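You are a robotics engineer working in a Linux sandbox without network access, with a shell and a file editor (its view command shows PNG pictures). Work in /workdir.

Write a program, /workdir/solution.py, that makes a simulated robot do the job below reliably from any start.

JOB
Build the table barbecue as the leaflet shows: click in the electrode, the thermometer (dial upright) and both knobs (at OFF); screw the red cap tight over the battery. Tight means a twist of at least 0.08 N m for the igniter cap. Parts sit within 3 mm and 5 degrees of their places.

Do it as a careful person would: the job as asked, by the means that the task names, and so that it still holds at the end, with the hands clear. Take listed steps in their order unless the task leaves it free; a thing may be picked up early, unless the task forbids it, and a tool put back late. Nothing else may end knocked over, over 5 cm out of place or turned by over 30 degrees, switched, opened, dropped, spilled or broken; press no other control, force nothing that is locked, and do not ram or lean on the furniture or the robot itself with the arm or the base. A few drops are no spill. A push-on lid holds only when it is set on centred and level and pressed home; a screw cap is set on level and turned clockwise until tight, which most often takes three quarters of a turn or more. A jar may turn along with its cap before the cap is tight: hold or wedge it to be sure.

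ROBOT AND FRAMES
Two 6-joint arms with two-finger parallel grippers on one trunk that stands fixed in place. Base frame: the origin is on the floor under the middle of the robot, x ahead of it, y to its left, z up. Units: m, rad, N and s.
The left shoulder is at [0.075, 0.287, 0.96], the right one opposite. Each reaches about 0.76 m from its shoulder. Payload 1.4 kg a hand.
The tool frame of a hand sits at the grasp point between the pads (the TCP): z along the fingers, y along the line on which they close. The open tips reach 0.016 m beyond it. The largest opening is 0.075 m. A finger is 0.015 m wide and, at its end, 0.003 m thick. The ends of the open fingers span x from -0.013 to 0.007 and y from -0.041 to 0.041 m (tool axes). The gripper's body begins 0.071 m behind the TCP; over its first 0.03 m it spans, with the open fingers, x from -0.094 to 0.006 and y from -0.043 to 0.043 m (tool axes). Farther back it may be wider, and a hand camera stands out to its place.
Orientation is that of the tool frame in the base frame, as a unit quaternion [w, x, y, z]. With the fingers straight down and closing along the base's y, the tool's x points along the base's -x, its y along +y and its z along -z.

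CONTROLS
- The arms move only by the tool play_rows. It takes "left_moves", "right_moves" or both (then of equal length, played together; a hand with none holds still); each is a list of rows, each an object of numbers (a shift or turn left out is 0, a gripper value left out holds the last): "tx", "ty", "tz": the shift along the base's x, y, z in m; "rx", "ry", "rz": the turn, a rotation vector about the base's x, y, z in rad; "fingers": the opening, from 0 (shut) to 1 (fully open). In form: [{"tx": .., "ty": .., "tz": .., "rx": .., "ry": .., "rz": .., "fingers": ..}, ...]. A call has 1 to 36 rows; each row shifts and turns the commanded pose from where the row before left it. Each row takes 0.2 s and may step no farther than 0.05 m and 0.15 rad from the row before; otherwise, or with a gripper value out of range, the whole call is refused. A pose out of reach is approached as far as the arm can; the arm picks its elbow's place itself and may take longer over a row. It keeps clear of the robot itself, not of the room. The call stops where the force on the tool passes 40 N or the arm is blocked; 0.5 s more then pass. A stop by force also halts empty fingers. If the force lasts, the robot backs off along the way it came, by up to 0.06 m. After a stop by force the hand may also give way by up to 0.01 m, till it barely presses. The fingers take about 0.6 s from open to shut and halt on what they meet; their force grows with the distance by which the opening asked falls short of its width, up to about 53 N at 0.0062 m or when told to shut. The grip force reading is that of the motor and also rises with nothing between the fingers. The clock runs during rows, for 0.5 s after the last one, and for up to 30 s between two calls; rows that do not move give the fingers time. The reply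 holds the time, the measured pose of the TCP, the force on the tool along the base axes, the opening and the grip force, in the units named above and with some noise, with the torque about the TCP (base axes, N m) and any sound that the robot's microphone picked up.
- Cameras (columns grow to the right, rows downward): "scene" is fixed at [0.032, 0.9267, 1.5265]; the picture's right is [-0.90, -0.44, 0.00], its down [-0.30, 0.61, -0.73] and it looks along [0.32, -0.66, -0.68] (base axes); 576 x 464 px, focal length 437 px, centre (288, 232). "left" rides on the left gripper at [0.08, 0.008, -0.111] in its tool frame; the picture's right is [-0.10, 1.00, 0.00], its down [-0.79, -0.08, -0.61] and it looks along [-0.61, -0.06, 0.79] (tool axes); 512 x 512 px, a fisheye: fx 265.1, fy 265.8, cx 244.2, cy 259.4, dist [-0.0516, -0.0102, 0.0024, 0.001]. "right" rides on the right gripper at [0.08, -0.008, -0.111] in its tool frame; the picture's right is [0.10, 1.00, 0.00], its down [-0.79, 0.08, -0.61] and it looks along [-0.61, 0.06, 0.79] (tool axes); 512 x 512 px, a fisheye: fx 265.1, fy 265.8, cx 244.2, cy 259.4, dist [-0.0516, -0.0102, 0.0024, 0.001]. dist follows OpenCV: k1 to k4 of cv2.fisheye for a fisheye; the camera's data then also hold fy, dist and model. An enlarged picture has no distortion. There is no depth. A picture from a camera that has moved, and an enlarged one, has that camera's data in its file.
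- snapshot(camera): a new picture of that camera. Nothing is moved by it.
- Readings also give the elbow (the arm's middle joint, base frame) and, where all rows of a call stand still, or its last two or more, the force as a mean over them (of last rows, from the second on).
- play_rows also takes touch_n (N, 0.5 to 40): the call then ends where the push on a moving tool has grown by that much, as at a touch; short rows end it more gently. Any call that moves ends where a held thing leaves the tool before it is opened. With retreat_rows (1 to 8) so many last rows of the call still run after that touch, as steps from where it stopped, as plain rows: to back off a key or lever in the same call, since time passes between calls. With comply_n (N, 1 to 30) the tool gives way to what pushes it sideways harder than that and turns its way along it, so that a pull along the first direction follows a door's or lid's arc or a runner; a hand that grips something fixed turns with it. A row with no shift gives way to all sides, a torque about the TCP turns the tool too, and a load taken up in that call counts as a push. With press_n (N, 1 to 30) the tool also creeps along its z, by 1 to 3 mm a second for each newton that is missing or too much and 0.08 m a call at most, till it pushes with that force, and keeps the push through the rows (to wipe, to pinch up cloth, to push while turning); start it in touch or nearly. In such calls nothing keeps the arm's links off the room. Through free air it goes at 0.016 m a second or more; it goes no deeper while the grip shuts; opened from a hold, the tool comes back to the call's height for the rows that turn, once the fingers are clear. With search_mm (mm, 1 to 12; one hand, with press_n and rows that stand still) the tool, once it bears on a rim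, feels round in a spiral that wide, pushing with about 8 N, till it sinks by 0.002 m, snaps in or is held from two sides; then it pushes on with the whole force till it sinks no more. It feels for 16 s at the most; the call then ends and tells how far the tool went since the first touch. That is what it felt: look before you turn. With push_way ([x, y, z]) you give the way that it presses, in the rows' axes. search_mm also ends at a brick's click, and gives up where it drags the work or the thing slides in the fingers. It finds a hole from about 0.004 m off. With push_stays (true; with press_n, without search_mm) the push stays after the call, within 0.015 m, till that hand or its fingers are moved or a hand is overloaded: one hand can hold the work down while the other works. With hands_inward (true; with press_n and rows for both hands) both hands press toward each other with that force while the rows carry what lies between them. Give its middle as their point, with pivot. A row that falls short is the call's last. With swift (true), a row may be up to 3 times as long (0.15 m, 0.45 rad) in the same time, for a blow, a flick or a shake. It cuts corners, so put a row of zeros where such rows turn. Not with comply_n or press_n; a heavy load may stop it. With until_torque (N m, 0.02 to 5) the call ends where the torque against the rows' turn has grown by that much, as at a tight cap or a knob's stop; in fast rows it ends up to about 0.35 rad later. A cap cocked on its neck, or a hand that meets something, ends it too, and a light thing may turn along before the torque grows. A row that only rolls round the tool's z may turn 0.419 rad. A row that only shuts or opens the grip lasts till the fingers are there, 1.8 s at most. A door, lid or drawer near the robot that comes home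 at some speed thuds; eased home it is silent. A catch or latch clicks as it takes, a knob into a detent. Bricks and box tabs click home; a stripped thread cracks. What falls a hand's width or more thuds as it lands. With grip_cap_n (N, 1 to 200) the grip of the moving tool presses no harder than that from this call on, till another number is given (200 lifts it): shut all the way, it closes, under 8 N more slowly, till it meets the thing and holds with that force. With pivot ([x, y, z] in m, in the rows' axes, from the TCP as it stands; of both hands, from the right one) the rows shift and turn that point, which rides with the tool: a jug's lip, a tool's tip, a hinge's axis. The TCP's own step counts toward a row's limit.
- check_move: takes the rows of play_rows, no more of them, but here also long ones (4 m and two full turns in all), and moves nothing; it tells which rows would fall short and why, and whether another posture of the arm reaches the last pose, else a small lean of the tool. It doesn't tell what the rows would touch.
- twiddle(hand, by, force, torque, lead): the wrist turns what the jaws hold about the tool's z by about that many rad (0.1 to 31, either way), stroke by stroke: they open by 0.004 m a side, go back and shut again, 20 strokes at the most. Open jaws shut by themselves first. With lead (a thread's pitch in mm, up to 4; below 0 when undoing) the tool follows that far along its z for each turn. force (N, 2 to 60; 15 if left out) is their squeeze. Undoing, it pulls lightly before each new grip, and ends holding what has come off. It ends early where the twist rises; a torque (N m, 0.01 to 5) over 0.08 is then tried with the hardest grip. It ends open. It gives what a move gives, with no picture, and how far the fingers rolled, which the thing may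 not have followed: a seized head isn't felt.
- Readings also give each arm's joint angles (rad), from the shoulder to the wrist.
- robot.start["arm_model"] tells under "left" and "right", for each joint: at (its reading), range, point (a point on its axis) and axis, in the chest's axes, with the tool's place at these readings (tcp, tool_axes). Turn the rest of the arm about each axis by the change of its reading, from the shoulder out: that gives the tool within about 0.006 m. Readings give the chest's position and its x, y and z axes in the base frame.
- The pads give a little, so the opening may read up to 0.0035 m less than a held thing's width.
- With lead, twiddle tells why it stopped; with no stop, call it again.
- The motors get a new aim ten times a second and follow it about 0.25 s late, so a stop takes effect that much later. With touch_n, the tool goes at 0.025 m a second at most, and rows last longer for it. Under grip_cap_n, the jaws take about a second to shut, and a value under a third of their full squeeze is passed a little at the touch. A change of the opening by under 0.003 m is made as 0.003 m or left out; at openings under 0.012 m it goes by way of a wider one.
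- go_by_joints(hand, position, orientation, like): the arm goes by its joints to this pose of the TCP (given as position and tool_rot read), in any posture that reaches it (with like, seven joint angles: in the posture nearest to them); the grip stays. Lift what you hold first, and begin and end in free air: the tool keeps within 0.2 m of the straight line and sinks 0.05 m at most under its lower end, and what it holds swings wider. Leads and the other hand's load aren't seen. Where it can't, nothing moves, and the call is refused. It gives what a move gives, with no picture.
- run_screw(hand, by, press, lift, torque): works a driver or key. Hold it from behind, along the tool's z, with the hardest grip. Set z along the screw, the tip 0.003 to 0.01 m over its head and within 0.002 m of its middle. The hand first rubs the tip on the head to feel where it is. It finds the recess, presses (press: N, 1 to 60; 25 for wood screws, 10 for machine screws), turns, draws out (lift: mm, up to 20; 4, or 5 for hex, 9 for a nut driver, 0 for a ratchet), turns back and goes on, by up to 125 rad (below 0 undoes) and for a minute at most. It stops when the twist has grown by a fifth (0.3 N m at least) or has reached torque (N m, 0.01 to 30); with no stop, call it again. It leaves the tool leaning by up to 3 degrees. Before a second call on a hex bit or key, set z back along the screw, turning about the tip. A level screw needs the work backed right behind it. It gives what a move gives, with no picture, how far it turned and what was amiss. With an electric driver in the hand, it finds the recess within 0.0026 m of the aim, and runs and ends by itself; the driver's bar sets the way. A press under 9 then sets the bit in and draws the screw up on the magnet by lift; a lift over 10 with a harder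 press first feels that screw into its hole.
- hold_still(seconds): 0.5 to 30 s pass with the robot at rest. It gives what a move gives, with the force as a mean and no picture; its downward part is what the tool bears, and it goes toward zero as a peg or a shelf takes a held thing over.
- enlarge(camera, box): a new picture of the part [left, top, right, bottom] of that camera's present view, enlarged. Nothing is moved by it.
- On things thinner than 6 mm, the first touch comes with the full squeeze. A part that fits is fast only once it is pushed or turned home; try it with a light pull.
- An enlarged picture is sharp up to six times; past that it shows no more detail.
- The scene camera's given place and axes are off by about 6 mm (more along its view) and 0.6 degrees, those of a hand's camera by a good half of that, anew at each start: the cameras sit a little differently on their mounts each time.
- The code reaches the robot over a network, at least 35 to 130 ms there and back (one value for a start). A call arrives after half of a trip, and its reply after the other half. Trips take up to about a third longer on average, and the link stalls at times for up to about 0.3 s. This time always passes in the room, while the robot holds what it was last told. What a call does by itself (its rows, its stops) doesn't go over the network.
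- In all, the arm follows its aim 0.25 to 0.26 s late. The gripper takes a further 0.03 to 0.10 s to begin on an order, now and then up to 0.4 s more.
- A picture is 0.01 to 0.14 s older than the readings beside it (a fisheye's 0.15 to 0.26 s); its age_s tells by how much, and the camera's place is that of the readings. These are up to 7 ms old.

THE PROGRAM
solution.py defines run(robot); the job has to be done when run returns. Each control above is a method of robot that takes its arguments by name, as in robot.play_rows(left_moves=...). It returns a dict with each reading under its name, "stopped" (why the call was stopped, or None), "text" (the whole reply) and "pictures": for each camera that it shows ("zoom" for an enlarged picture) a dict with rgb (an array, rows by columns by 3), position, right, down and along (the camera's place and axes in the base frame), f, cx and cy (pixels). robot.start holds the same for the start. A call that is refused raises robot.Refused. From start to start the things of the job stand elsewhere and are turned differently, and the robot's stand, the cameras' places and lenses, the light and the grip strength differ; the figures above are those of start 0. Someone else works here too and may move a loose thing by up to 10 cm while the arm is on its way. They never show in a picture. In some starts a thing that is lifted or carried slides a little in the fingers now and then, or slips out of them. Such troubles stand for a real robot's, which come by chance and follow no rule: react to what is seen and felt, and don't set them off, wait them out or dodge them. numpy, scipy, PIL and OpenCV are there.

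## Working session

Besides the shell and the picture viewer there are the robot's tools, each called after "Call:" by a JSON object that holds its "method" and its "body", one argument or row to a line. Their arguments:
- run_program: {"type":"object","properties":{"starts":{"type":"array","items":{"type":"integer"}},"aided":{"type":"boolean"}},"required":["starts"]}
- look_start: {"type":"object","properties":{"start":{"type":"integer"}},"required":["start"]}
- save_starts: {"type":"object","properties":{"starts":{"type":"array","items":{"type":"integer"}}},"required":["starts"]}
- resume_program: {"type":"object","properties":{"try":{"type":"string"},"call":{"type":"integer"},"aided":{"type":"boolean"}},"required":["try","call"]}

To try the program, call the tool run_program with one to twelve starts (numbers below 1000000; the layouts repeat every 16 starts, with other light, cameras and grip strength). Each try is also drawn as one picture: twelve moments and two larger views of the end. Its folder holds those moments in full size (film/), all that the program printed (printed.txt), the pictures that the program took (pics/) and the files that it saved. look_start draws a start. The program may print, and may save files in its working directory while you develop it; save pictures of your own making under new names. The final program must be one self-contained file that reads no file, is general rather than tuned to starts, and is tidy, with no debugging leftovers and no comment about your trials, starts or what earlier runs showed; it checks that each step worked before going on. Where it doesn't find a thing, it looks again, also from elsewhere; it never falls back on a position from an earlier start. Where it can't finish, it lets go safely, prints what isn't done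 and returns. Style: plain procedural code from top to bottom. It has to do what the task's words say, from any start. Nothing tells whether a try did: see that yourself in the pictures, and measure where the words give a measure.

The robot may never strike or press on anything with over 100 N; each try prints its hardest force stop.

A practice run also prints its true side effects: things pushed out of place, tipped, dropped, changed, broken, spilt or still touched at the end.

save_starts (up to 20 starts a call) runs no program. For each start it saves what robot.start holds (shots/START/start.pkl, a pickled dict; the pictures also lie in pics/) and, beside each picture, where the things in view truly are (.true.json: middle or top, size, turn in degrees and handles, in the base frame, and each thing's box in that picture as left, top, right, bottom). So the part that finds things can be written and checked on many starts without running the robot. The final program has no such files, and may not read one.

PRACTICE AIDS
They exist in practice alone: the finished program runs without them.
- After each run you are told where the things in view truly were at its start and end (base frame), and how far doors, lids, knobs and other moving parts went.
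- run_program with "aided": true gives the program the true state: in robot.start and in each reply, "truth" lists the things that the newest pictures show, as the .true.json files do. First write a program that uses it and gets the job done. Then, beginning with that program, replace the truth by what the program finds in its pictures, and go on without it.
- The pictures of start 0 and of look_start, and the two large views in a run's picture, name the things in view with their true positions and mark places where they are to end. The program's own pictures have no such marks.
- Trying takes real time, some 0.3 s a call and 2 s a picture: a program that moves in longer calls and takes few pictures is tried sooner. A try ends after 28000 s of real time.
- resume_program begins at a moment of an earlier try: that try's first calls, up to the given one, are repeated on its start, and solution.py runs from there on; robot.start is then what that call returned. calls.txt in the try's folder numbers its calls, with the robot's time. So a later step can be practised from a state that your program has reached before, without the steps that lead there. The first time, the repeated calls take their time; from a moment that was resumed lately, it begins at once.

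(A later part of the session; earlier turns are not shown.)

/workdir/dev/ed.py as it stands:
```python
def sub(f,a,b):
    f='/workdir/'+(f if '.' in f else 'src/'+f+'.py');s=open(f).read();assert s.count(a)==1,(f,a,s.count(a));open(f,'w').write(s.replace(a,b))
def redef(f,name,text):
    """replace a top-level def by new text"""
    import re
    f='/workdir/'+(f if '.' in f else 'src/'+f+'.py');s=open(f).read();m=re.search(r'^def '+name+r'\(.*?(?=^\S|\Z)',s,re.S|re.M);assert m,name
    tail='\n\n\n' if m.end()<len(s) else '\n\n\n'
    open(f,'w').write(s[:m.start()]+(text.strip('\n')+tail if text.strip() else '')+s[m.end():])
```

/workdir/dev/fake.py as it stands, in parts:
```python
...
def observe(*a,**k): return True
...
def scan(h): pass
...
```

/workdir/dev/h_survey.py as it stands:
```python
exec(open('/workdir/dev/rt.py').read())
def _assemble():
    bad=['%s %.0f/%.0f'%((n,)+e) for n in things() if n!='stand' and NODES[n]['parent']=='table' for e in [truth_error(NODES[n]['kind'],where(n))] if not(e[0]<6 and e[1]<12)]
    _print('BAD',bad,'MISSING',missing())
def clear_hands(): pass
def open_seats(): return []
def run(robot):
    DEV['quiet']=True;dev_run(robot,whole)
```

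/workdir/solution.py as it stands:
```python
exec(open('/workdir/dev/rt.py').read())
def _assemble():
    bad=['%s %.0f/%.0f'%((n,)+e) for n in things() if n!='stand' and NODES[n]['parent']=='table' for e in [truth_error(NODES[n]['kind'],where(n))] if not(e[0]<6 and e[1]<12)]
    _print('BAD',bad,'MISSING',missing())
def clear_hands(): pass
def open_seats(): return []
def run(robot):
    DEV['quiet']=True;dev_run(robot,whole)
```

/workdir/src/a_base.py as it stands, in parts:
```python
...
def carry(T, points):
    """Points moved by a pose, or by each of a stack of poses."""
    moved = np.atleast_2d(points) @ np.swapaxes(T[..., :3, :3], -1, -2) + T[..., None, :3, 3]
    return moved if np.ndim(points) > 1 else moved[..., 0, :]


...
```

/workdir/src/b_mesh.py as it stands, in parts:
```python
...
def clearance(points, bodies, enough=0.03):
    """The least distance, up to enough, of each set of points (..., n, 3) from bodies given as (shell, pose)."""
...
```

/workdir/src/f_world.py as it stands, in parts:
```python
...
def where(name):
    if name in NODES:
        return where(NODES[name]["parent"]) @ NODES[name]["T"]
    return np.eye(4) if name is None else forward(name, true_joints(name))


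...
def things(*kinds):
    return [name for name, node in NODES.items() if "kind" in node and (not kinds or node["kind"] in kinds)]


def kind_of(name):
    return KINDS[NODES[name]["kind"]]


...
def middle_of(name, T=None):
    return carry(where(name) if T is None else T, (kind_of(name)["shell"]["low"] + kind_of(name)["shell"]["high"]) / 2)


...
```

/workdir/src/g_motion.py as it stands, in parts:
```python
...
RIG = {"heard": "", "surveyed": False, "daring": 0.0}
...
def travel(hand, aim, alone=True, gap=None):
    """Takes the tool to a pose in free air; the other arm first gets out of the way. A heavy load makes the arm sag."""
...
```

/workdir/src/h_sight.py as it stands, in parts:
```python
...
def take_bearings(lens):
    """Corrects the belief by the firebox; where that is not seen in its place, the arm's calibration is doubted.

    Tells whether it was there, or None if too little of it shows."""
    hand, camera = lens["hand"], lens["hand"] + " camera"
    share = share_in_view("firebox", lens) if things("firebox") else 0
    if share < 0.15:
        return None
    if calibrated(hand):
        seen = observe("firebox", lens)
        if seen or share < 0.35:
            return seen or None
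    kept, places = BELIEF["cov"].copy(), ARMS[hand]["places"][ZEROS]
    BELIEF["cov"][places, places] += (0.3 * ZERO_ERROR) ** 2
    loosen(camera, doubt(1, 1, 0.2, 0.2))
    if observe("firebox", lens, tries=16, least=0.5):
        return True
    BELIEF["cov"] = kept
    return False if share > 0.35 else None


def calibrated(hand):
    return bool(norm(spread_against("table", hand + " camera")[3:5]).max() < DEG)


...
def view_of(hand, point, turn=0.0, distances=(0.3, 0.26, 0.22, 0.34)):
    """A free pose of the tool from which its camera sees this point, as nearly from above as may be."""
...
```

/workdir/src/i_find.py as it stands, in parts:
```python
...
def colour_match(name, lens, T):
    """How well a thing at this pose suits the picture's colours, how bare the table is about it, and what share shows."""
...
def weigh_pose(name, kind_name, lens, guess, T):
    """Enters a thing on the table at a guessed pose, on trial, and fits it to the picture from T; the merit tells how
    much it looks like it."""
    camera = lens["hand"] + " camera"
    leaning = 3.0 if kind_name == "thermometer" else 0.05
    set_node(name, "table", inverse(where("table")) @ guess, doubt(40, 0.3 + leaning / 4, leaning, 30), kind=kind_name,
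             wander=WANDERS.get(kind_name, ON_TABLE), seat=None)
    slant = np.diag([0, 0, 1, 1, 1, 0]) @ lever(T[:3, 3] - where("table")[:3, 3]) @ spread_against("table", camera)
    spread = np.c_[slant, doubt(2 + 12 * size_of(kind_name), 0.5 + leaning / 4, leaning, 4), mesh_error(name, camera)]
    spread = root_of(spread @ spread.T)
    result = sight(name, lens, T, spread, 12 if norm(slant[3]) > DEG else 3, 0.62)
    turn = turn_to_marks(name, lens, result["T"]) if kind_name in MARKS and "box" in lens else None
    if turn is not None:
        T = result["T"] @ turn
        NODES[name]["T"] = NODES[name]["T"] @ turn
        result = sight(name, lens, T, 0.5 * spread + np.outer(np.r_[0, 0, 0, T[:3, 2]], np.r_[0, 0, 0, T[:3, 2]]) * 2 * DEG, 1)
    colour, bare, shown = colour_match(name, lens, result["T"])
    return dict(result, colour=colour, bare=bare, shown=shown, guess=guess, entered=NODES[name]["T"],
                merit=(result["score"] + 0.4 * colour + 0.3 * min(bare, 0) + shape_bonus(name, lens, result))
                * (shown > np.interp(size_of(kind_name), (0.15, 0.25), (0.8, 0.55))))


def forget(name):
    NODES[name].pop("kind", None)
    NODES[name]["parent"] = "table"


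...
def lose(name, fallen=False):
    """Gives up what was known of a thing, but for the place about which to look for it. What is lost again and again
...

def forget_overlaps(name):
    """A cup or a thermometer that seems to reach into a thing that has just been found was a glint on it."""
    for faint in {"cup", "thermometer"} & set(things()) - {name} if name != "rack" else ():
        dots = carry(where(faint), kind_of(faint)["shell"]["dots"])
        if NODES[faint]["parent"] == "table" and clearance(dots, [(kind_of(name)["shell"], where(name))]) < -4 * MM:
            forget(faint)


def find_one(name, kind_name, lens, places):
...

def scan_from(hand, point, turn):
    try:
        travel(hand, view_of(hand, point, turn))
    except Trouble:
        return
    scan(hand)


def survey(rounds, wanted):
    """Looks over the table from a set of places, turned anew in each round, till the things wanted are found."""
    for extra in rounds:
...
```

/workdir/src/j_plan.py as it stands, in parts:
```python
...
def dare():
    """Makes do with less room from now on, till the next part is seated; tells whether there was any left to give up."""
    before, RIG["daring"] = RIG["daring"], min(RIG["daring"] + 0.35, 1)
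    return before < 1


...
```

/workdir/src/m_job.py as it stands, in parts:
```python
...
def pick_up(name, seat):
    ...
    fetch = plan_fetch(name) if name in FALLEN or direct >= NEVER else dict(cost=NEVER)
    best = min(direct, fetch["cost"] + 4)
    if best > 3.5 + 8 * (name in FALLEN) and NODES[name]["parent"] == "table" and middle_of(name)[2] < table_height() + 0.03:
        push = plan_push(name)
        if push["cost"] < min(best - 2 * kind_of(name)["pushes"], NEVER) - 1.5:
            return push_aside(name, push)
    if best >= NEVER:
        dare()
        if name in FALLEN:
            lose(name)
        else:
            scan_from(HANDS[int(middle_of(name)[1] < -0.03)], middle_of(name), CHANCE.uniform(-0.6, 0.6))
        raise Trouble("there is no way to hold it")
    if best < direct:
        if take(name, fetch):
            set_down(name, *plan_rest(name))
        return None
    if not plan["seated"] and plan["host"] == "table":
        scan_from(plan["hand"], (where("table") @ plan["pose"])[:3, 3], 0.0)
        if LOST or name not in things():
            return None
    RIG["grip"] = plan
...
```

```bash
cd /workdir; cat src/k_handle.py
```

```text
# ---------------------------------------------------------------- taking and laying down

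SEATED = doubt(1, 1, 1, 1)


def look_at(name, hand):
    """A wide picture for the surroundings and the thing; whether it is where it is believed to be."""
    lens = picture(hand)
    take_bearings(lens)
    return observe(name, lens)


def look_closely(name, hand):
    return observe(name, picture(hand, corners_of(name)))


def opening_for(name, plan):
    """The widest opening, up to the usual one, that the neighbours leave room for."""
    tools, bodies = (where(name) @ plan["tool"])[None], obstacles(name)
    gaps = plan["width"] + np.linspace(kind_of(name)["slack"], 7 * MM, 4)
    return gaps[np.argmin([hand_crowding(tools, gap, bodies)[0] + 0.15 * k for k, gap in enumerate(gaps)])]


def way_up(name, T):
    """The way out for open fingers: plumb, unless the jaws slant."""
    return unit(UP - T[2, 1] * T[:3, 1]) if name in FALLEN or abs(T[2, 1]) > 0.3 and not holder_of(name) else UP


def way_out(hand, T, lift, gap, name):
    """Two poses that lead from T into the open: a little up, then up and aside if there is more room that way."""
    dots, bodies, up = hand_at(gap)["shell"]["dots"], obstacles(name), way_up(name, T)
    if holder_of(name):
        dots = np.vstack([dots, carry(NODES[name]["T"], kind_of(name)["shell"]["dots"][::2])])
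    first = shift(*up * min(lift, 0.02 if holder_of(name) else 0.012)) @ T
    asides = [(0, 0)] + [(r * np.cos(a), r * np.sin(a)) for r in (0.008, 0.018) for a in np.arange(8) * np.pi / 4]
    ends = np.array([shift(x, y, lift) @ shift(*0.03 * up * (1, 1, 0)) @ T for x, y in asides])
    room = np.minimum(clearance(carry(ends, dots), bodies, 0.012), clearance(carry((first + ends) / 2, dots), bodies, 0.012))
    reach = np.minimum(arm_room(hand, joints_for(hand, ends)), 0.1)
    return first, ends[np.argmax(room + 0.2 * reach - 0.25 * norm(np.array(asides)))]


def confirm(name, hand):
    """Looks at a thing and at its neighbours."""
    lens = picture(hand)
    take_bearings(lens)
    if not any([observe(name, lens), look_closely(name, hand)]):
        lose(name)
        raise Trouble("it is not where it was")
    check_places(lens, name, "firebox")


def look_over(name, hand):
    travel(hand, view_of(hand, middle_of(name), distances=(0.24, 0.3)))
    confirm(name, hand)


def check_ends(name, lens, lead):
    """The electrode's two ends, and the cup's top and bottom, can only be told apart from close by."""
    flip = shift(0, 0, 0.024 if name == "electrode" else 0.0226) @ pose(rot_x(np.pi))
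    kept, flipped = (sight(name, lens, where(name) @ T, doubt(2, 1, 0.3, 3), 3, 1)["score"] for T in (np.eye(4), flip))
    if flipped > kept + lead:
        NODES[name]["T"] = NODES[name]["T"] @ flip
        loosen(name, NODES[name]["wander"])
        if name == "cup":
            FALLEN.add(name)
        raise Trouble("it lies the other way round")


def grasp(name, plan):
    """Shuts the fingers on a thing; gives up, and says so, where a closer look shows that the plan does not suit."""
    hand, gap = plan["hand"], opening_for(name, plan)
    pad = carry(inverse(plan["tool"]), plan["point"])[None]

    def approach():
        T = standing(name) @ plan["tool"]
        return (T,) + way_out(hand, T, lift_at(where(name)), gap, name)

    def cost():
        costs = hold_costs(plan["tool"][None], np.array([plan["width"]]), standing(name)[None], obstacles(name))
        return costs[HANDS.index(hand), 0, 0]

    planned = cost()
    travel(hand, approach()[2], gap=gap)
    for first in (True, False):
        confirm(name, hand)
        if LOST or cost() > planned + 2.5:
            return False
        home_in(hand, approach()[2], pad, 2.5 * MM, tries=3)
        glide(hand, approach()[1], 0.2, wait=2)
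        lens = picture(hand, corners_of(name))
        if observe(name, lens) is not False or not first:
            break
        glide(hand, approach()[2], 0.2, wait=2)
    if name == "electrode" or name == "cup" and times_lost(name) and tilt_of(where(name)) < 1:
        check_ends(name, lens, 0.04 if name == "electrode" else 0.22)
    T, low, _ = approach()
    home_in(hand, low, pad, 1.2 * MM, 3 * DEG, 2 * DEG, 3)
    if norm(offset_to(hand, low, pad)[:2]) > 6 * MM:
        raise Trouble("something is in the hand's way")
    lower(hand, T, pad, 0.004, way_up(name, T))
    if offset_to(hand, T, pad)[2] < -6 * MM:
        raise Trouble("the hand does not get down to it")
    set_fingers(hand, 0, kind_of(name)["squeeze"])
    if abs(ARMS[hand]["gap"] - plan["width"]) > 5 * MM:
        loosen(name, NODES[name]["wander"])
        raise Trouble("the fingers missed it")
    note_grip(name, hand, plan)
    return True


def take(name, plan):
    hand = plan["hand"]
    if not grasp(name, plan):
        return False
    for T in way_out(hand, where(hand), lift_at(where(name)), ARMS[hand]["gap"], name):
        glide(hand, T, 0.25, wait=2)
    check_load(name, picture(hand, corners_of(name)))
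    return True


def find_marks(name, hand):
    """Turns what is believed of a round thing about its axis to where its marks are seen, and tells whether they are."""
    node, lens = NODES[name], picture(hand, corners_of(name))
    observe(name, lens)
    turn = turn_to_marks(name, lens, where(name))
    if turn is None:
        return False
    node["T"] = node["T"] @ turn
    if holder_of(name):
        node["point"] = carry(inverse(turn), node["point"])
    loosen(name, np.r_[0, 0, 0, node["T"][:3, 2] * 2 * DEG][:, None])
    observe(name, lens)
    return True


def note_grip(name, hand, plan):
    """The jaws centre and square what they hold; it can still slide and turn between the pads."""
    T = inverse(where(hand)) @ where(name)
    point = carry(T, plan["point"]) * (1, 0, 1)
    R = rot(np.cross(T[:3, :3] @ plan["tool"][:3, 1], (0, 1, 0))) @ T[:3, :3]
    T = pose(R, point - R @ plan["point"])
    arm = lever(T[:3, 3] - point)
    NODES[name]["origin"] = [("table", NODES[name]["T"], 1.0)] * (NODES[name]["parent"] == "table" and name not in FALLEN)
    FALLEN.discard(name)
    set_node(name, hand, T, arm @ np.diag([MM, 0.5 * MM, MM, 1.5 * DEG, 2 * DEG, 1.5 * DEG]), point=plan["point"], seat=None,
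             astray=False, width=plan["width"], wander=arm @ np.diag([2 * MM, 0.3 * MM, 2 * MM, DEG, 4 * DEG, DEG]))
    set_grip_camera(name, hand)


def check_load(name, lens):
    """Looks at the held thing; if it is in plain view but not as it was held, it is sought in all the ways that it can
    swing or roll between the pads. A faint fit as it was held stands unless another is clearly better."""
    hand, node = holder_of(name), NODES[name]
    if observe(name, lens) is not False:
        return
    if share_in_view(name, lens) < 0.65 * share_in_view(name, lens, [(hand_at(ARMS[hand]["gap"])["mesh"], where(hand))]):
        return
    axes = [np.eye(3)[1]] + [node["T"][:3, k] for k, kind_name in enumerate(("hood", "burner")) if node["kind"] == kind_name]
    pivot, spread = carry(node["T"], node["point"]), 1.5 * both(where(hand)[:3, :3]) @ node["wander"]
    swings = [where(hand) @ pose(rot(a * axis), pivot) @ shift(*-pivot) @ node["T"]
              for axis in axes for a in np.arange(-56, 57, 8) * DEG]
    best = max((sight(name, lens, T, spread, 1) for T in swings), key=lambda result: result["score"] * min(result["count"], 80))
    if max(best["score"] - 0.15, 0.33) < sight(name, lens, where(name), 0.2 * spread, 1)["score"]:
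        return
    if best["score"] < (0.33 if name == "hood" else 0.38):
        node["astray"] = True
        raise Trouble("it has shifted in the fingers")
    set_node(name, hand, inverse(where(hand)) @ best["T"], node["wander"])
    take_fit(name, camera_on(name, lens), best, mesh_error(name, camera_on(name, lens)))


def let_go(name, hand, host, slack):
    if holder_of(name):
        reparent(name, host)
    set_fingers(hand, NODES[name]["width"] + slack)
    loosen(name, SEATED)
    NODES[name]["wander"] = 2 * SEATED
    for T in way_out(hand, where(hand), lift_at(where(name)), ARMS[hand]["gap"], name):
        glide(hand, T, 0.15, wait=2)


def tool_for(name, host, seat, height):
    """The tool's pose that holds the thing this high over a seat in the host's frame."""
    return raised(where(host) @ seat, height) @ inverse(NODES[name]["T"])


def set_down(name, host, seat):
    """Stands the held thing on a flat place; if it is let go askew, or not as it was believed to be held, it has to be
    looked for again."""
    hand, astray, foot = holder_of(name), NODES[name]["astray"], NODES[name]["T"][None, :3, 3]
    askew = min(abs(tilt_of(seat) - tilt_of(rest)) for rest in kind_of(name)["rests"]) > 2 * DEG
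    BLOCKED.append((where(host) @ seat)[:3, 3])
    travel(hand, tool_for(name, host, seat, 0.03))
    BLOCKED.pop()
    lens = picture(hand)
    take_bearings(lens)
    if not astray:
        if not askew:
            check_load(name, lens)
        home_in(hand, tool_for(name, host, seat, 0.03), foot, 3 * MM, tries=2)
        glide(hand, tool_for(name, host, seat, 0.007), 0.2, wait=2)
    lower(hand, tool_for(name, host, seat, -0.002 if askew else -0.008), foot, 0.004 if astray else 0.002)
    if askew or astray:
        FALLEN.add(name)
        let_go(name, hand, host, 0.02)
        return lose(name, True)
    let_go(name, hand, host, 9 * MM)
    T = NODES[name]["T"]
    T = pose(rot(np.cross(T[:3, :3] @ seat[2, :3], UP)) @ T[:3, :3], (T[0, 3], T[1, 3], seat[2, 3]))
    set_node(name, host, T, doubt(3, 0.1, 0.1, 3), wander=WANDERS.get(name, ON_TABLE))
    confirm(name, hand)


def push_aside(name, push):
    hand, tip, back = push["hand"], np.array([(0, 0, 0.014)]), shift(0, 0, -0.04)
    kind_of(name)["pushes"] += 1
    look_over(name, hand)
    if LOST:
        return
    travel(hand, where(name) @ push["tools"][0] @ back, gap=0.0)
    look_at(name, hand)
    start, end = where(name) @ push["tools"]
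    home_in(hand, start @ back, tip, 2 * MM, tries=3)
    glide(hand, start @ shift(0, 0, -0.012), 0.2, wait=2)
    lower(hand, start @ shift(0, 0, 0.005 * push["pressed"]), tip, 0.004, -start[:3, 2])
    glide(hand, end, 0.08, wait=2, **dict(press_n=4, push_way=[0, 0, -1]) if push["pressed"] else {})
    set_node(name, "table", inverse(where("table")) @ shift(*push["move"]) @ where(name), doubt(4, 0.1, 0.1, 5))
    glide(hand, shift(*-4 * MM * unit(push["move"])) @ end @ back, 0.2, wait=2)
    look_over(name, hand)


# ---------------------------------------------------------------- putting in

PROBES = MM * np.array([(0, 0), (0, 0), (0, 1), (0, -1), (1.3, 0), (-1.3, 0), (2.5, 0), (-2.5, 0)])


def look_at_seat(name, seat, closely=True):
    """Looks at the held part and at what it goes into; tells whether that was in its place."""
    hand, host = holder_of(name), host_of(name)
    lens = picture(hand)
    seen = take_bearings(lens) if host == "firebox" else observe(host, lens)
    if closely and not is_long(name):
        lens = picture(hand, corners_of(name))
    check_load(name, lens)
    return seen


def line_up(name, seat, height, tolerance, lean):
    """Looks and corrects in turn until the held part is over its seat."""
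    hand, twist = holder_of(name), rule_of(name)["twist"]
    for turn in range(4):
        look_at_seat(name, seat, closely=turn == 0)
        aim, foot = tool_for(name, host_of(name), seat, height), NODES[name]["T"][None, :3, 3]
        swing, cost = norm(seat_error(name, seat)[3:5]), reach_costs(raised(aim, -height)[None], height)[HANDS.index(hand), 0]
        if swing > 3.5 * DEG and cost >= NEVER or swing > 8 * DEG and cost > REGRIP + 1:
            raise Trouble("it has swung too far in the fingers")
        if home_in(hand, aim, foot, tolerance * (1 + turn / 5), lean, twist, 3):
            return


def seat_error(name, seat):
    return step_to(seat, inverse(where(host_of(name))) @ where(name))


def come_to_gate(name, seat, lift):
    """Brings the held part from above, where it is best seen, through the narrow places to just over its seat."""
    hand, host, rule = holder_of(name), host_of(name), rule_of(name)
    line_up(name, seat, lift, 2 * MM, 1.2 * DEG)
    for height in rule["narrows"]:
        glide(hand, tool_for(name, host, seat, height), 0.2, wait=2)
        line_up(name, seat, height, MM, 2.5 * DEG)
        lower(hand, tool_for(name, host, seat, rule["gate"] + MM), NODES[name]["T"][None, :3, 3], 0.004)
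    if not len(rule["narrows"]):
        glide(hand, tool_for(name, host, seat, rule["gate"] + MM), 0.2, wait=2)


def feed_in(name, seat):
    """Lowers the held part into its seat. Where it comes to rest on a rim, it is lifted and tried a little aside;
    where a rim has held up one end, it is brought in anew, away from that end."""
    hand, host, rule = holder_of(name), host_of(name), rule_of(name)
    lift = max(lift_at(where(host) @ seat), rule["gate"] + 0.008)
    above = np.array([tool_for(name, host, seat, lift + extra) for extra in (0.03, 0.02, 0.01, 0)])
    travel(hand, above[np.argmin(reach_costs(above, 0)[HANDS.index(hand)] + np.arange(4))])
    if look_at_seat(name, seat, False) is False and host == "firebox":
        raise Trouble("the firebox is not where it was")
    glide(hand, tool_for(name, host, seat, lift), 0.2, wait=2)
    come_to_gate(name, seat, lift)
    RIG["heard"] = ""
    across, away = (inverse(where(host)) @ where(hand))[:2, 1], np.zeros(2)
    for ahead, aside in PROBES:
        tried = shift(*away + aside * across + ahead * across[::-1] * (1, -1), 0) @ seat
        for leeway in (2.5 * MM, 3 * MM, 1.0):
            line_up(name, tried, rule["gate"], 0.65 * MM, 2.5 * DEG)
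            foot = NODES[name]["T"][None, :3, 3]
            if lower(hand, tool_for(name, host, tried, 0 if rule["drop"] or name == "cap" else -4 * MM), foot, leeway=leeway):
                break
        look_at_seat(name, seat)
        height, lean = seat_error(name, seat)[2], np.cross(seat_error(name, seat)[3:], UP)[:2]
        tipped = norm(lean) > 4 * DEG and is_long(name)
        if height < rule["home"] and not tipped and norm(seat_error(name, seat)[:2]) < 5.5 * MM:
            return
        if tipped:
            away = np.clip(away + 1.2 * MM * unit(lean), -3 * MM, 3 * MM)
            glide(hand, lifted(hand, max(lift - height, 0)), 0.15, wait=2)
            come_to_gate(name, shift(*away, 0) @ seat, lift)
        elif height < rule["gate"] - 7 * MM:
            glide(hand, lifted(hand, rule["gate"] + 5 * MM - height), 0.1)
            glide(hand, tool_for(name, host, seat, rule["gate"] + MM), 0.1)
        else:
            shove(hand, foot, max(rule["gate"] - height, 3 * MM) * UP)
    raise Trouble("it does not go in")


def square_up(name, seat):
    """Stands the held part upright on the axis of its seat, as high and as turned as it is."""
    error, host = seat_error(name, seat), host_of(name)
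    upright = seat @ spin(yaw_of(inverse(where(host) @ seat) @ where(name)))
    home_in(holder_of(name), tool_for(name, host, upright, error[2] + MM), NODES[name]["T"][None, :3, 3], MM, 1.5 * DEG, 3 * DEG, 4)


def press_home(name, seat):
    """Presses till the part has been heard to click; it may have done so as it was lowered."""
    hand, force = holder_of(name), rule_of(name)["press"]
    for push in (force, 1.4 * force, 1.5 * force):
        if push > force:
            square_up(name, seat)
        play(hand, [{}] * 15, press_n=push, push_way=[0, 0, -1])
        play(hand, [{}] * 6, press_n=1, push_way=[0, 0, -1])
        if "snap" in RIG["heard"]:
            return
        look_at_seat(name, seat)
    if seat_error(name, seat)[2] > 1.5 * MM:
        raise Trouble("it does not click")
```

```bash
cd /workdir; cat > /tmp/e1.py <<'EOF'
exec(open('/workdir/dev/ed.py').read())
sub('i_find','''    colour, bare, shown = colour_match(name, lens, result["T"])
    return dict(result, colour=colour''','''    colour, bare, shown = colour_match(name, lens, result["T"])
    bare -= 0.6 * (name == "electrode" and "box" in lens)
    return dict(result, colour=colour''')
sub('i_find','''    """Enters a thing on the table at a guessed pose, on trial, and fits it to the picture from T; the merit tells how
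    much it looks like it."""''','''    """Enters a thing on the table at a guessed pose, on trial, and fits it to the picture from T; the merit tells how
    much it looks like it. Any white rim looks like the electrode, unless it has bare table all round."""''')
redef('i_find','forget_overlaps','''
def forget_overlaps(name):
    """A faint thing that seems to reach into one that has just been seen was a glint on it."""
    for faint in {"cup", "thermometer", "electrode"} & set(things()) - {name} if name != "rack" else ():
        dots = carry(where(faint), kind_of(faint)["shell"]["dots"])
        if NODES[faint]["parent"] == "table" and clearance(dots, [(kind_of(name)["shell"], where(name))]) < -4 * MM:
            forget(faint)
''')
sub('i_find','''    if calibrated(hand):
        observe("stand", lens, least=0.55)
''','''    if calibrated(hand) and observe("stand", lens, least=0.55) and not RIG["surveyed"]:
        forget_overlaps("stand")
''')
redef('i_find','scan_from','''
def scan_from(hand, point, turn):
    """Tells whether the hand got to a view of this point."""
    try:
        travel(hand, view_of(hand, point, turn))
    except Trouble:
        return False
    scan(hand)
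    return True
''')
sub('m_job','''        dare()
        if name in FALLEN:
            lose(name)
        else:
            scan_from(HANDS[int(middle_of(name)[1] < -0.03)], middle_of(name), CHANCE.uniform(-0.6, 0.6))
''','''        point = middle_of(name)
        if not dare() or name in FALLEN or not scan_from(HANDS[int(point[1] < -0.03)], point, CHANCE.uniform(-0.6, 0.6)):
            lose(name)
''')
EOF
python /tmp/e1.py; grep -n '"surveyed"' src/*.py; grep -n "^RIG" src/*.py; grep -n '"stand"' src/c_models.py; cat src/g_motion.py
```

```text
src/g_motion.py:3:RIG = {"heard": "", "surveyed": False, "daring": 0.0}
src/g_motion.py:205:    return bodies + room_bodies() + [(TRUNK, np.eye(4))] + [(SLAB, raised(where("table"), UNSEEN))] * (not RIG["surveyed"])
src/i_find.py:399:    if calibrated(hand) and observe("stand", lens, least=0.55) and not RIG["surveyed"]:
src/i_gone.py:116:    RIG["surveyed"] = False
src/i_gone.py:130:    RIG["surveyed"] = True
src/m_job.py:222:        RIG["surveyed"] = True
src/g_motion.py:3:RIG = {"heard": "", "surveyed": False, "daring": 0.0}
# ---------------------------------------------------------------- moving an arm

RIG = {"heard": "", "surveyed": False, "daring": 0.0}
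SLAB = shell([block(0, 0, 2000, 2000, -500, 0, "table")], 9000)
TRUNK = shell([block(30, 0, 135, 440, 760, 858, "hand"), block(-55, 0, 45, 45, 840, 1600, "hand")]
              + [lathe([(66, 840), (66, 1000)], "hand", 60, y, sides=12) for y in (-300, 300)], 9000)
CUPBOARD = shell([block(-107, -841, 160, 350, 453, 1200, "green"), block(-192, -841, 35, 330, 437, 453, "white"),
                  block(-287, -841, 20, 60, 480, 650, "steel")], 9000)
UNKNOWN_ROOM = shell([block(830, -600, 500, 450, 1150, 2000, "table"), block(1000, 0, 550, 2000, 0, 2000, "table")], 9000)
TABLETOP = np.array([(x, y, 0) for x in (-0.488, 0.06) for y in (-0.5, 0.485)])
UNSEEN = 0.11
SETTLING = 0.016
PARKED = {"left": pose(pointing(0.8), (0.22, 0.48, 0.97)), "right": pose(pointing(-0.8), (0.23, -0.49, 0.89))}


class Trouble(Exception):
    """A step did not go as planned."""


def call(control, **arguments):
    try:
        reply = getattr(RIG["robot"], control)(**arguments)
    except RIG["robot"].Refused as refusal:
        raise Trouble(f"the robot refused a move: {refusal}")
    note_readings(reply)
    RIG["heard"] += " " + (reply.get("heard") or "")
    return reply


def row_of(step):
    return dict(zip(("tx", "ty", "tz", "rx", "ry", "rz"), np.asarray(step, float).tolist()))


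def play(hand, rows, **options):
    """Plays rows, in as many calls as it takes, and tells why they were stopped, if they were."""
    for first in range(0, len(rows), 36):
        stopped, load = call("play_rows", **{hand + "_moves": rows[first:first + 36]}, **options)["stopped"], load_of(hand)
        if stopped:
            ARMS[hand]["heading"] = np.zeros(6)
        if load and ("left the tool" in (stopped or "") or ARMS[hand]["gap"] < NODES[load]["width"] - 6 * MM):
            lose(load, True)
            raise Trouble("it slipped out")
        if stopped:
            return stopped
    return None


def set_fingers(hand, gap, squeeze=200, wait=1):
    play(hand, [{"fingers": float(np.clip(gap / WIDEST, 0, 1))}] + [{}] * wait, grip_cap_n=squeeze)


def drive(hand, path, pace=1.0, wait=1, **options):
    """Goes through these true joint angles; each joint is led by as much as its friction holds it back.

    The error of the readings changes fast near a straight elbow and settles slowly, so the rows are shorter there."""
    arm, commands = ARMS[hand], []
    heading, before = arm["heading"], arm["heading"]
    for k, q in enumerate(path):
        if k:
            ahead = path[min(k + 3, len(path) - 1)] - path[k - 1]
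            heading = np.where(abs(ahead) > 0.3 * FRICTION, np.sign(ahead), heading)
        commands.append(forward(hand, q - joint_errors(hand, q)[0] + (heading - before) * arm["friction"]))
    arm["heading"] = heading
    strain = joints_for(hand, np.array([shift(*arm["errors"][FOOT]) @ forward(hand, q) for q in path])) - path

    def share(a, b):
        return max(row_share(step_to(commands[a], commands[b])) / pace,
                   np.nan_to_num(abs(strain[b] - strain[a]).max() / SETTLING, nan=1.5))

    rows, last = [], 0
    for k in range(1, len(path)):
        if k == len(path) - 1 or share(last, k + 1) > 1:
            count = 1 + int(share(last, k))
            rows += [row_of(step_to(commands[last], commands[k]) / count)] * count
            last = k
    return play(hand, rows + [{}] * wait, **options)


def row_share(step):
    return max(norm(step[:3]) / 0.045, norm(step[3:]) / 0.14)


def straight(hand, aim):
    """The joint angles along a straight line of the tool; NaN where it is out of reach."""
    start = where(hand)
    step = step_to(start, aim)
    return joints_for(hand, np.array([nudge(start, step * t) for t in np.linspace(0, 1, 2 + int(4 * row_share(step)))]))


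def glide(hand, aim, pace=0.5, **options):
    path = straight(hand, aim)
    if np.isnan(path).any():
        raise Trouble("out of reach")
    return drive(hand, path, pace, **options)


def lifted(hand, height):
    """The tool's pose this much higher up, with a slight lean if the arm has no room for it otherwise."""
    T = raised(where(hand), height)
    axis, leans = unit(np.cross(T[:3, 3] - arm_base(hand), UP)), np.linspace(-4, 4, 9) * height
    aims = np.array([nudge(T, np.r_[0, 0, 0, lean * axis]) for lean in leans])
    return aims[np.argmax(np.minimum(arm_room(hand, joints_for(hand, aims)), 0.03) - 0.01 * abs(leans))]


def offset_to(hand, aim, points):
    """The shift that takes the middle of these points of the tool to where the aim puts it."""
    return (carry(aim, points) - carry(where(hand), points)).mean(0)


def shove(hand, points, move, wrist=(0, 0, 0)):
    """A short move of these points of the tool by the three big joints, while the wrist's joints turn as given.

    What a joint falls short by when it turns back teaches its friction."""
    arm, q, step = ARMS[hand], true_joints(hand), np.r_[0.0, 0, 0, wrist]
    goal = carry(forward(hand, q), points).mean(0) + move
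    for _ in range(4):
        point = carry(forward(hand, q + step), points).mean(0)
        step[:3] += np.linalg.solve(joint_motion(hand, q + step, point)[:3, :3], goal - point)
    if norm(point - goal) > MM or arm_room(hand, q + step) < -0.12:
        raise Trouble("out of reach")
    heading, before, force = arm["heading"], arm["encoders"] + arm["lag"], arm["force"]
    drive(hand, [q, q + step], 0.4, 2)
    if norm(arm["force"] - force) < 6:
        short = (step - arm["encoders"] - arm["lag"] + before) * arm["heading"] * (arm["heading"] * heading < 0)
        arm["friction"] = np.clip(arm["friction"] + 0.2 * short, 0.2 * FRICTION, 3 * FRICTION)


def wrist_turns(hand, aim, lean, twist):
    """What the wrist's joints have to turn by, as far as the arm has room for it, leaving out what is within this
    lean, or this twist about the vertical."""
    q, path = true_joints(hand), straight(hand, aim)
    leaflet = off_leaflet(hand, np.nan_to_num(path))
    fine = (arm_room(hand, path) > min(arm_room(hand, q) - 0.006, 0.045)) & (leaflet > min(leaflet[0] - 2 * MM, 0))
    step = path[max(np.argmin(np.r_[fine, False]) - 1, 0)] - q
    left = np.r_[0, 0, 0, np.where(abs(step[3:5]) < lean * np.array([1, 0.6]), step[3:5], 0), 0]
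    about_vertical = joint_motion(hand, q, aim[:3, 3])[5]
    if abs(about_vertical[5]) > 0.4:
        step[5] += about_vertical @ left / about_vertical[5]
    return (step - left)[3:] * (1, 1, abs(step[5]) > twist)


def home_in(hand, aim, points, tolerance, lean=2 * DEG, twist=1.5 * DEG, tries=6):
    """Small corrections until the tool is at the aim; tells whether it was there already. Height counts less."""
    for turn in range(tries):
        move, wrist = offset_to(hand, aim, points), wrist_turns(hand, aim, lean, twist)
        if norm(move * (1, 1, 0.35)) < tolerance and not wrist.any():
            return turn == 0
        shove(hand, points, move * np.interp(norm(move), (MM, 4 * MM), (0.7, 0.95)), 0.9 * wrist)
    return False


def lower(hand, aim, points, stride=0.0025, up=UP, leeway=1.0):
    """Goes down in short strides that also take out the drift, till it is at the aim or comes to rest on something.

    The wrist, which sticks most, is kept still over the first of them; if they drift beyond the leeway, it gives up."""
    arm, stalls, behind, spent = ARMS[hand], 0, 0.0, np.zeros(3)
    free, start = arm["force"] @ up + 3, -offset_to(hand, aim, points) @ up
    while stalls < 2 and arm["force"] @ up < free + 4:
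        move = offset_to(hand, aim, points)
        height = -move @ up
        if height < 0.7 * MM:
            return True
        if height > start - 8 * MM and norm(move + height * up) > leeway:
            return False
        down = min(stride, height + 0.5 * MM)
        aside = (np.clip(spent + 0.6 * (move + height * up), -3 * MM, 3 * MM) - spent) * (stalls == 0)
        spent += aside
        level = shift(*(height - down) * up) @ aim
        wrist = wrist_turns(hand, level, 3 * DEG, 2 * DEG)
        bend = (straight(hand, level)[-1] - true_joints(hand))[3]
        if not wrist[0] and bend * arm["heading"][3] > 0 and height < start - 7 * MM:
            wrist[0] = np.clip(bend, -4.5 * down, 4.5 * down)
        shove(hand, points, aside - down * up, wrist)
        sunk = height + offset_to(hand, aim, points) @ up
        stalls = stalls + 1 if sunk < 0.4 * down else 0
        behind = max(behind + down - sunk, 0) * (sunk < 0.8 * down)
        if not behind:
            free = arm["force"] @ up
    if behind > 2 * MM:
        shove(hand, points, (behind - 2 * MM) * up)
    return True


def room_bodies():
    """The wall that the leaflet's stand is backed against, and the cupboard that hangs on it."""
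    if not things("stand"):
        return [(UNKNOWN_ROOM, np.eye(4))]
    return [(SLAB, where("stand") @ pose(rot_y(-np.pi / 2), (0.055, 0, 0))), (CUPBOARD, where("stand"))]


def off_leaflet(hand, postures):
    """How far the forearm and the wrist keep from the leaflet in these postures."""
    return clearance(forearm_points(hand, postures), [(kind_of(name)["shell"], where(name)) for name in things("stand")])


def within_table(points):
    """How far these points lie inside the edge of the table."""
    local = carry(inverse(where("stand")), points)[..., :2]
    return np.minimum(local - TABLETOP[0, :2], TABLETOP[-1, :2] - local).min(-1)


def obstacles(*apart):
    """All that stands in the room, but for these things and what the hands carry."""
    bodies = [(kind_of(name)["shell"], where(name)) for name in things() if name not in apart and not holder_of(name)]
    return bodies + room_bodies() + [(TRUNK, np.eye(4))] + [(SLAB, raised(where("table"), UNSEEN))] * (not RIG["surveyed"])


def surroundings(hand):
    """All that an arm has to keep clear of when it travels."""
    return obstacles() + [(SLAB, where("table")), (hand_at(ARMS[other(hand)]["gap"])["shell"], where(other(hand)))]


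def arm_dots(hand, postures):
    """Dots on the hand, on what it carries and round the wrist and the forearm, for each posture."""
    dots = hand_at(ARMS[hand]["gap"])["shell"]["dots"][::2]
    load = load_of(hand)
    if load:
        held = kind_of(load)["shell"]["dots"]
        dots = np.vstack([dots, carry(NODES[load]["T"], held[::1 + len(held) // 300])])
    return np.array([np.vstack([carry(forward(hand, q), dots), forearm_points(hand, q)]) for q in postures])


def route(hand, goal, margin):
    """Joint angles along a free way to this posture: direct, or else from two random trees that grow together."""
    start, bodies = true_joints(hand), surroundings(hand)
    reach = np.array([0.5, 0.5, 0.4, 0.25, 0.2, 0.15])
    ends = np.array([start, goal])
    rooms = np.array([clearance(arm_dots(hand, ends), [body]) for body in bodies])
    rooms = np.minimum(rooms, np.maximum(rooms.min(0), 2 * MM))
    rooms = np.minimum(0.75 * rooms, rooms - MM)

    def between(a, b):
        return np.linspace(a, b, 2 + int(norm((b - a) * reach) / 0.01))

    def free(postures, growth):
        dots, away = arm_dots(hand, postures).astype(np.float32), growth * norm((postures[:, None] - ends) * reach)
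        return all((clearance(dots, [body], margin + MM) >= np.minimum((room + away).min(1), margin)).all()
                   for body, room in zip(bodies, rooms))

    def open_way(a, b, growth=0.15):
        """Near its ends a way may be as tight as they are."""
        postures = between(a, b)[1:]
        return all(free(postures[k::4], growth) for k in (2, 0, 1, 3) if k < len(postures))

    def over(q, height):
        """A posture with the tool at least this high, drawn in towards the shoulder if it has to be."""
        T = forward(hand, q)
        inward = unit((arm_base(hand) - T[:3, 3]) * (1, 1, 0))
        ups = joints_for(hand, np.array([shift(*inward * d) @ raised(T, max(height - T[2, 3], 0)) for d in np.arange(8) / 100]))
        return ups[np.argmax(np.minimum(arm_room(hand, ups), 0.06))]

    way = [start, goal] if open_way(start, goal) else None
    for height in table_height() + np.arange(0.06, 0.3, 0.02):
        a, b = over(start, height), over(goal, height)
        if not way and arm_room(hand, np.array([a, b])).min() > 0 and open_way(a, b):
            way = [start, a, b, goal] if open_way(start, a, 0.02) and open_way(b, goal, 0.02) else None
    pick = np.random.default_rng(0)
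    trees = [[[start]], [[goal]]]
    for turn in range(500):
        if way:
            break
        own, far = trees[turn % 2], trees[1 - turn % 2]
        towards = start + pick.random() * (goal - start) + pick.standard_normal(6) * 0.5 - (0, 0.3, 0, 0, 0, 0)
        branch = min(own, key=lambda chain: norm((chain[-1] - towards) * reach))
        step = towards - branch[-1]
        q = branch[-1] + step * min(1, pick.choice((0.02, 0.06, 0.15)) / norm(step * reach))
        if arm_room(hand, q) > 0.04 and open_way(branch[-1], q):
            own.append(branch + [q])
            facing = min(far, key=lambda chain: norm((chain[-1] - q) * reach))
            if open_way(q, facing[-1]):
                way = (own[-1] + facing[::-1])[::-1 if turn % 2 else 1]
    if not way:
        if margin < 0.01:
            raise Trouble("no free way")
        return route(hand, goal, margin * 0.6)
    legs, k = [], 0
    while k < len(way) - 1:
        last = next(j for j in range(len(way) - 1, k, -1) if j == k + 1 or open_way(way[k], way[j]))
        legs.append(between(way[k], way[last]))
        k = last
    return legs


def arm_room(hand, q):
    """The room to the joints' stops as the motors read them, and to the arm's full length."""
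    foot, swing, upper, lower = ARMS[hand]["errors"][FOOT], SIDE[hand] * q[..., 0], q[..., 1], q[..., 1] + q[..., 2]
    out = UPPER_ARM * np.sin(upper) + FOREARM[0] * np.cos(lower) + FOREARM[2] * np.sin(lower)
    up = UPPER_ARM * np.cos(upper) + FOREARM[2] * np.cos(lower) - FOREARM[0] * np.sin(lower)
    spare = UPPER_ARM + norm(FOREARM) - np.hypot(out + foot[0] * np.cos(swing) + foot[1] * np.sin(swing), up + foot[2])
    return np.fmin(joint_room(q - ARMS[hand]["errors"][ZEROS]), spare / 0.07)


def follow(hand, leg, wait):
    """Goes along one leg of a route, and tells whether the arm was stopped. Through tight places it feels its way
    bit by bit, and takes out the drift before each bit."""
    tight, k = clearance(arm_dots(hand, leg), surroundings(hand), 0.02) < 0.011, 1
    while k < len(leg):
        count = np.argmax(np.r_[tight[k:] != tight[k], True])
        if tight[k]:
            count, pace, options = min(count, 4), 0.2, dict(wait=2, touch_n=15)
            home_in(hand, forward(hand, leg[k - 1]), np.zeros((1, 3)), 2 * MM, tries=2)
            if norm(step_to(where(hand), forward(hand, leg[k - 1]))[:3]) > 9 * MM:
                return True
        else:
            pace, options = 0.6 if load_of(hand) else 0.9, dict(wait=wait if k + count == len(leg) else 2)
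        if drive(hand, np.vstack([true_joints(hand), leg[k:k + count]]), pace, **options):
            return True
        k += count
    return False


def travel(hand, aim, alone=True, gap=None):
    """Takes the tool to a pose in free air; the other arm first gets out of the way. A heavy load makes the arm sag."""
    if alone and norm(where(other(hand))[:3, 3] - PARKED[other(hand)][:3, 3]) > 0.04:
        travel(other(hand), PARKED[other(hand)], False)
    goal, load = joints_for(hand, aim), load_of(hand)
    if arm_room(hand, goal) < 0:
        raise Trouble("out of reach")
    if gap is not None:
        set_fingers(hand, gap, wait=0)
    legs = route(hand, goal, 0.035 if load and (load == "hood" or NODES[load]["astray"]) else 0.02)
    if any(follow(hand, leg, 3 if leg is legs[-1] else 1) for leg in legs):
        raise Trouble("the arm met something on its way")
    if row_share(step_to(where(hand), aim)) > (0.9 if load == "hood" else 0.6):
        raise Trouble("the arm fell short")



def busy_hand():
    return max(HANDS, key=lambda hand: norm(where(hand)[:3, 3] - PARKED[hand][:3, 3]))


def back_off(hand):
    """Opens a hand that holds nothing, and lifts it clear of what is near."""
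    if not load_of(hand):
        set_fingers(hand, ARMS[hand]["gap"] + 0.008)
    for _ in range(5):
        above, q = lifted(hand, 0.02), true_joints(hand)
        dots = arm_dots(hand, [q])
        if dots[0, :, 2].min() > table_height() + 0.14 or arm_room(hand, joints_for(hand, above)) < min(arm_room(hand, q), 0.02):
            return
        if clearance(dots + 0.02 * UP, room_bodies())[0] < 0.01 or glide(hand, above, 0.2, wait=0):
            return
```

```bash
cd /workdir; python - <<'EOF'
exec(open('/workdir/dev/ed.py').read())
sub('g_motion','''"the arm fell short")



''','''"the arm fell short")


''')
EOF
time STAND=31,-27 VIEWS=4 timeout 500 python dev/replay_survey.py 057_start112; grep -E "electrode|stand" /tmp/r_start112/log.txt | cut -c1-150 | head -30
```

```text
Not done: electrode, cup, burner, burner, tent, tent, tent, grate, grate, knob, knob, battery, cap, hood, thermometer
   1     0 cand stand None W m 0.76 s 0.78 c 0.45 b -0.67 v 1.00 err nan nan
   1     0 GOT stand [730.2 215.2 739.2] 0
   7     0 cand electrode 2 W m 0.59 s 0.51 c 0.60 b -0.50 v 1.00 err 734 144
   8     0 cand electrode 8 Z m 0.37 s 0.36 c 0.57 b -0.74 v 1.00 err 741 151
   8     0 cand electrode 2 W m 0.61 s 0.52 c 0.67 b -0.60 v 0.87 err 689 45
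   9     0 cand electrode 9 Z m 0.35 s 0.47 c 0.42 b -0.96 v 1.00 err 697 90
   9     0 cand electrode 2 W m 0.90 s 0.65 c 1.00 b -0.52 v 1.00 err 752 28
  10     0 cand electrode 10 Z m 0.63 s 0.46 c 0.99 b -0.78 v 1.00 err 755 29
  10     0 stand now [ 32.4 -20.9] missing 14
  17     0 cand electrode 11 W m 0.88 s 0.58 c 0.75 b 0.12 v 1.00 err 161 90
  18     0 cand electrode 18 Z m 0.50 s 0.49 c 0.46 b -0.56 v 1.00 err 182 78
  18     0 cand electrode 11 W m 0.76 s 0.57 c 0.48 b 0.76 v 1.00 err 5 12
  19     0 cand electrode 19 Z m 0.67 s 0.59 c 0.20 b 0.14 v 1.00 err 11 171
  19     0 GOT electrode [295.2 -53.2 745.9] 90
  19     0 stand now [ 32.5 -21. ] missing 10
  20     0 see electrode 20 W True 0.68 49 -0.2 -2.8 0.8 |-0.1 -0.1 3.2
  20     0 see stand 20 W True 0.86 70 -34.5 10.1 -0.4 |-0.1 -0.0 0.6
  24     0 stand now [ -0.1 -13.6] missing 7
  25     0 see stand 25 W True 0.75 90 0.0 -0.1 -0.4 |-0.1 0.1 0.2
  28     0 stand now [  0.4 -13.5] missing 4
  28     0 FOUND firebox 4/0; hood 2/0; grate 1 6/0; tent 1 4/0; tent 2 3/0; tent 3 5/0; burner 1 4/1; cup 4/0; knob 1 7/1; battery 2/0; electrode 12/
  28     0 PRINT Not done: electrode, cup, burner, burner, tent, tent, tent, grate, grate, knob, knob, battery, cap, hood, thermometer
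real	0m47.547s
user	1m19.573s
sys	0m0.275s
```

```bash
cd /workdir; cp dev/h_survey.py solution.py
```

```text
(no output)
```

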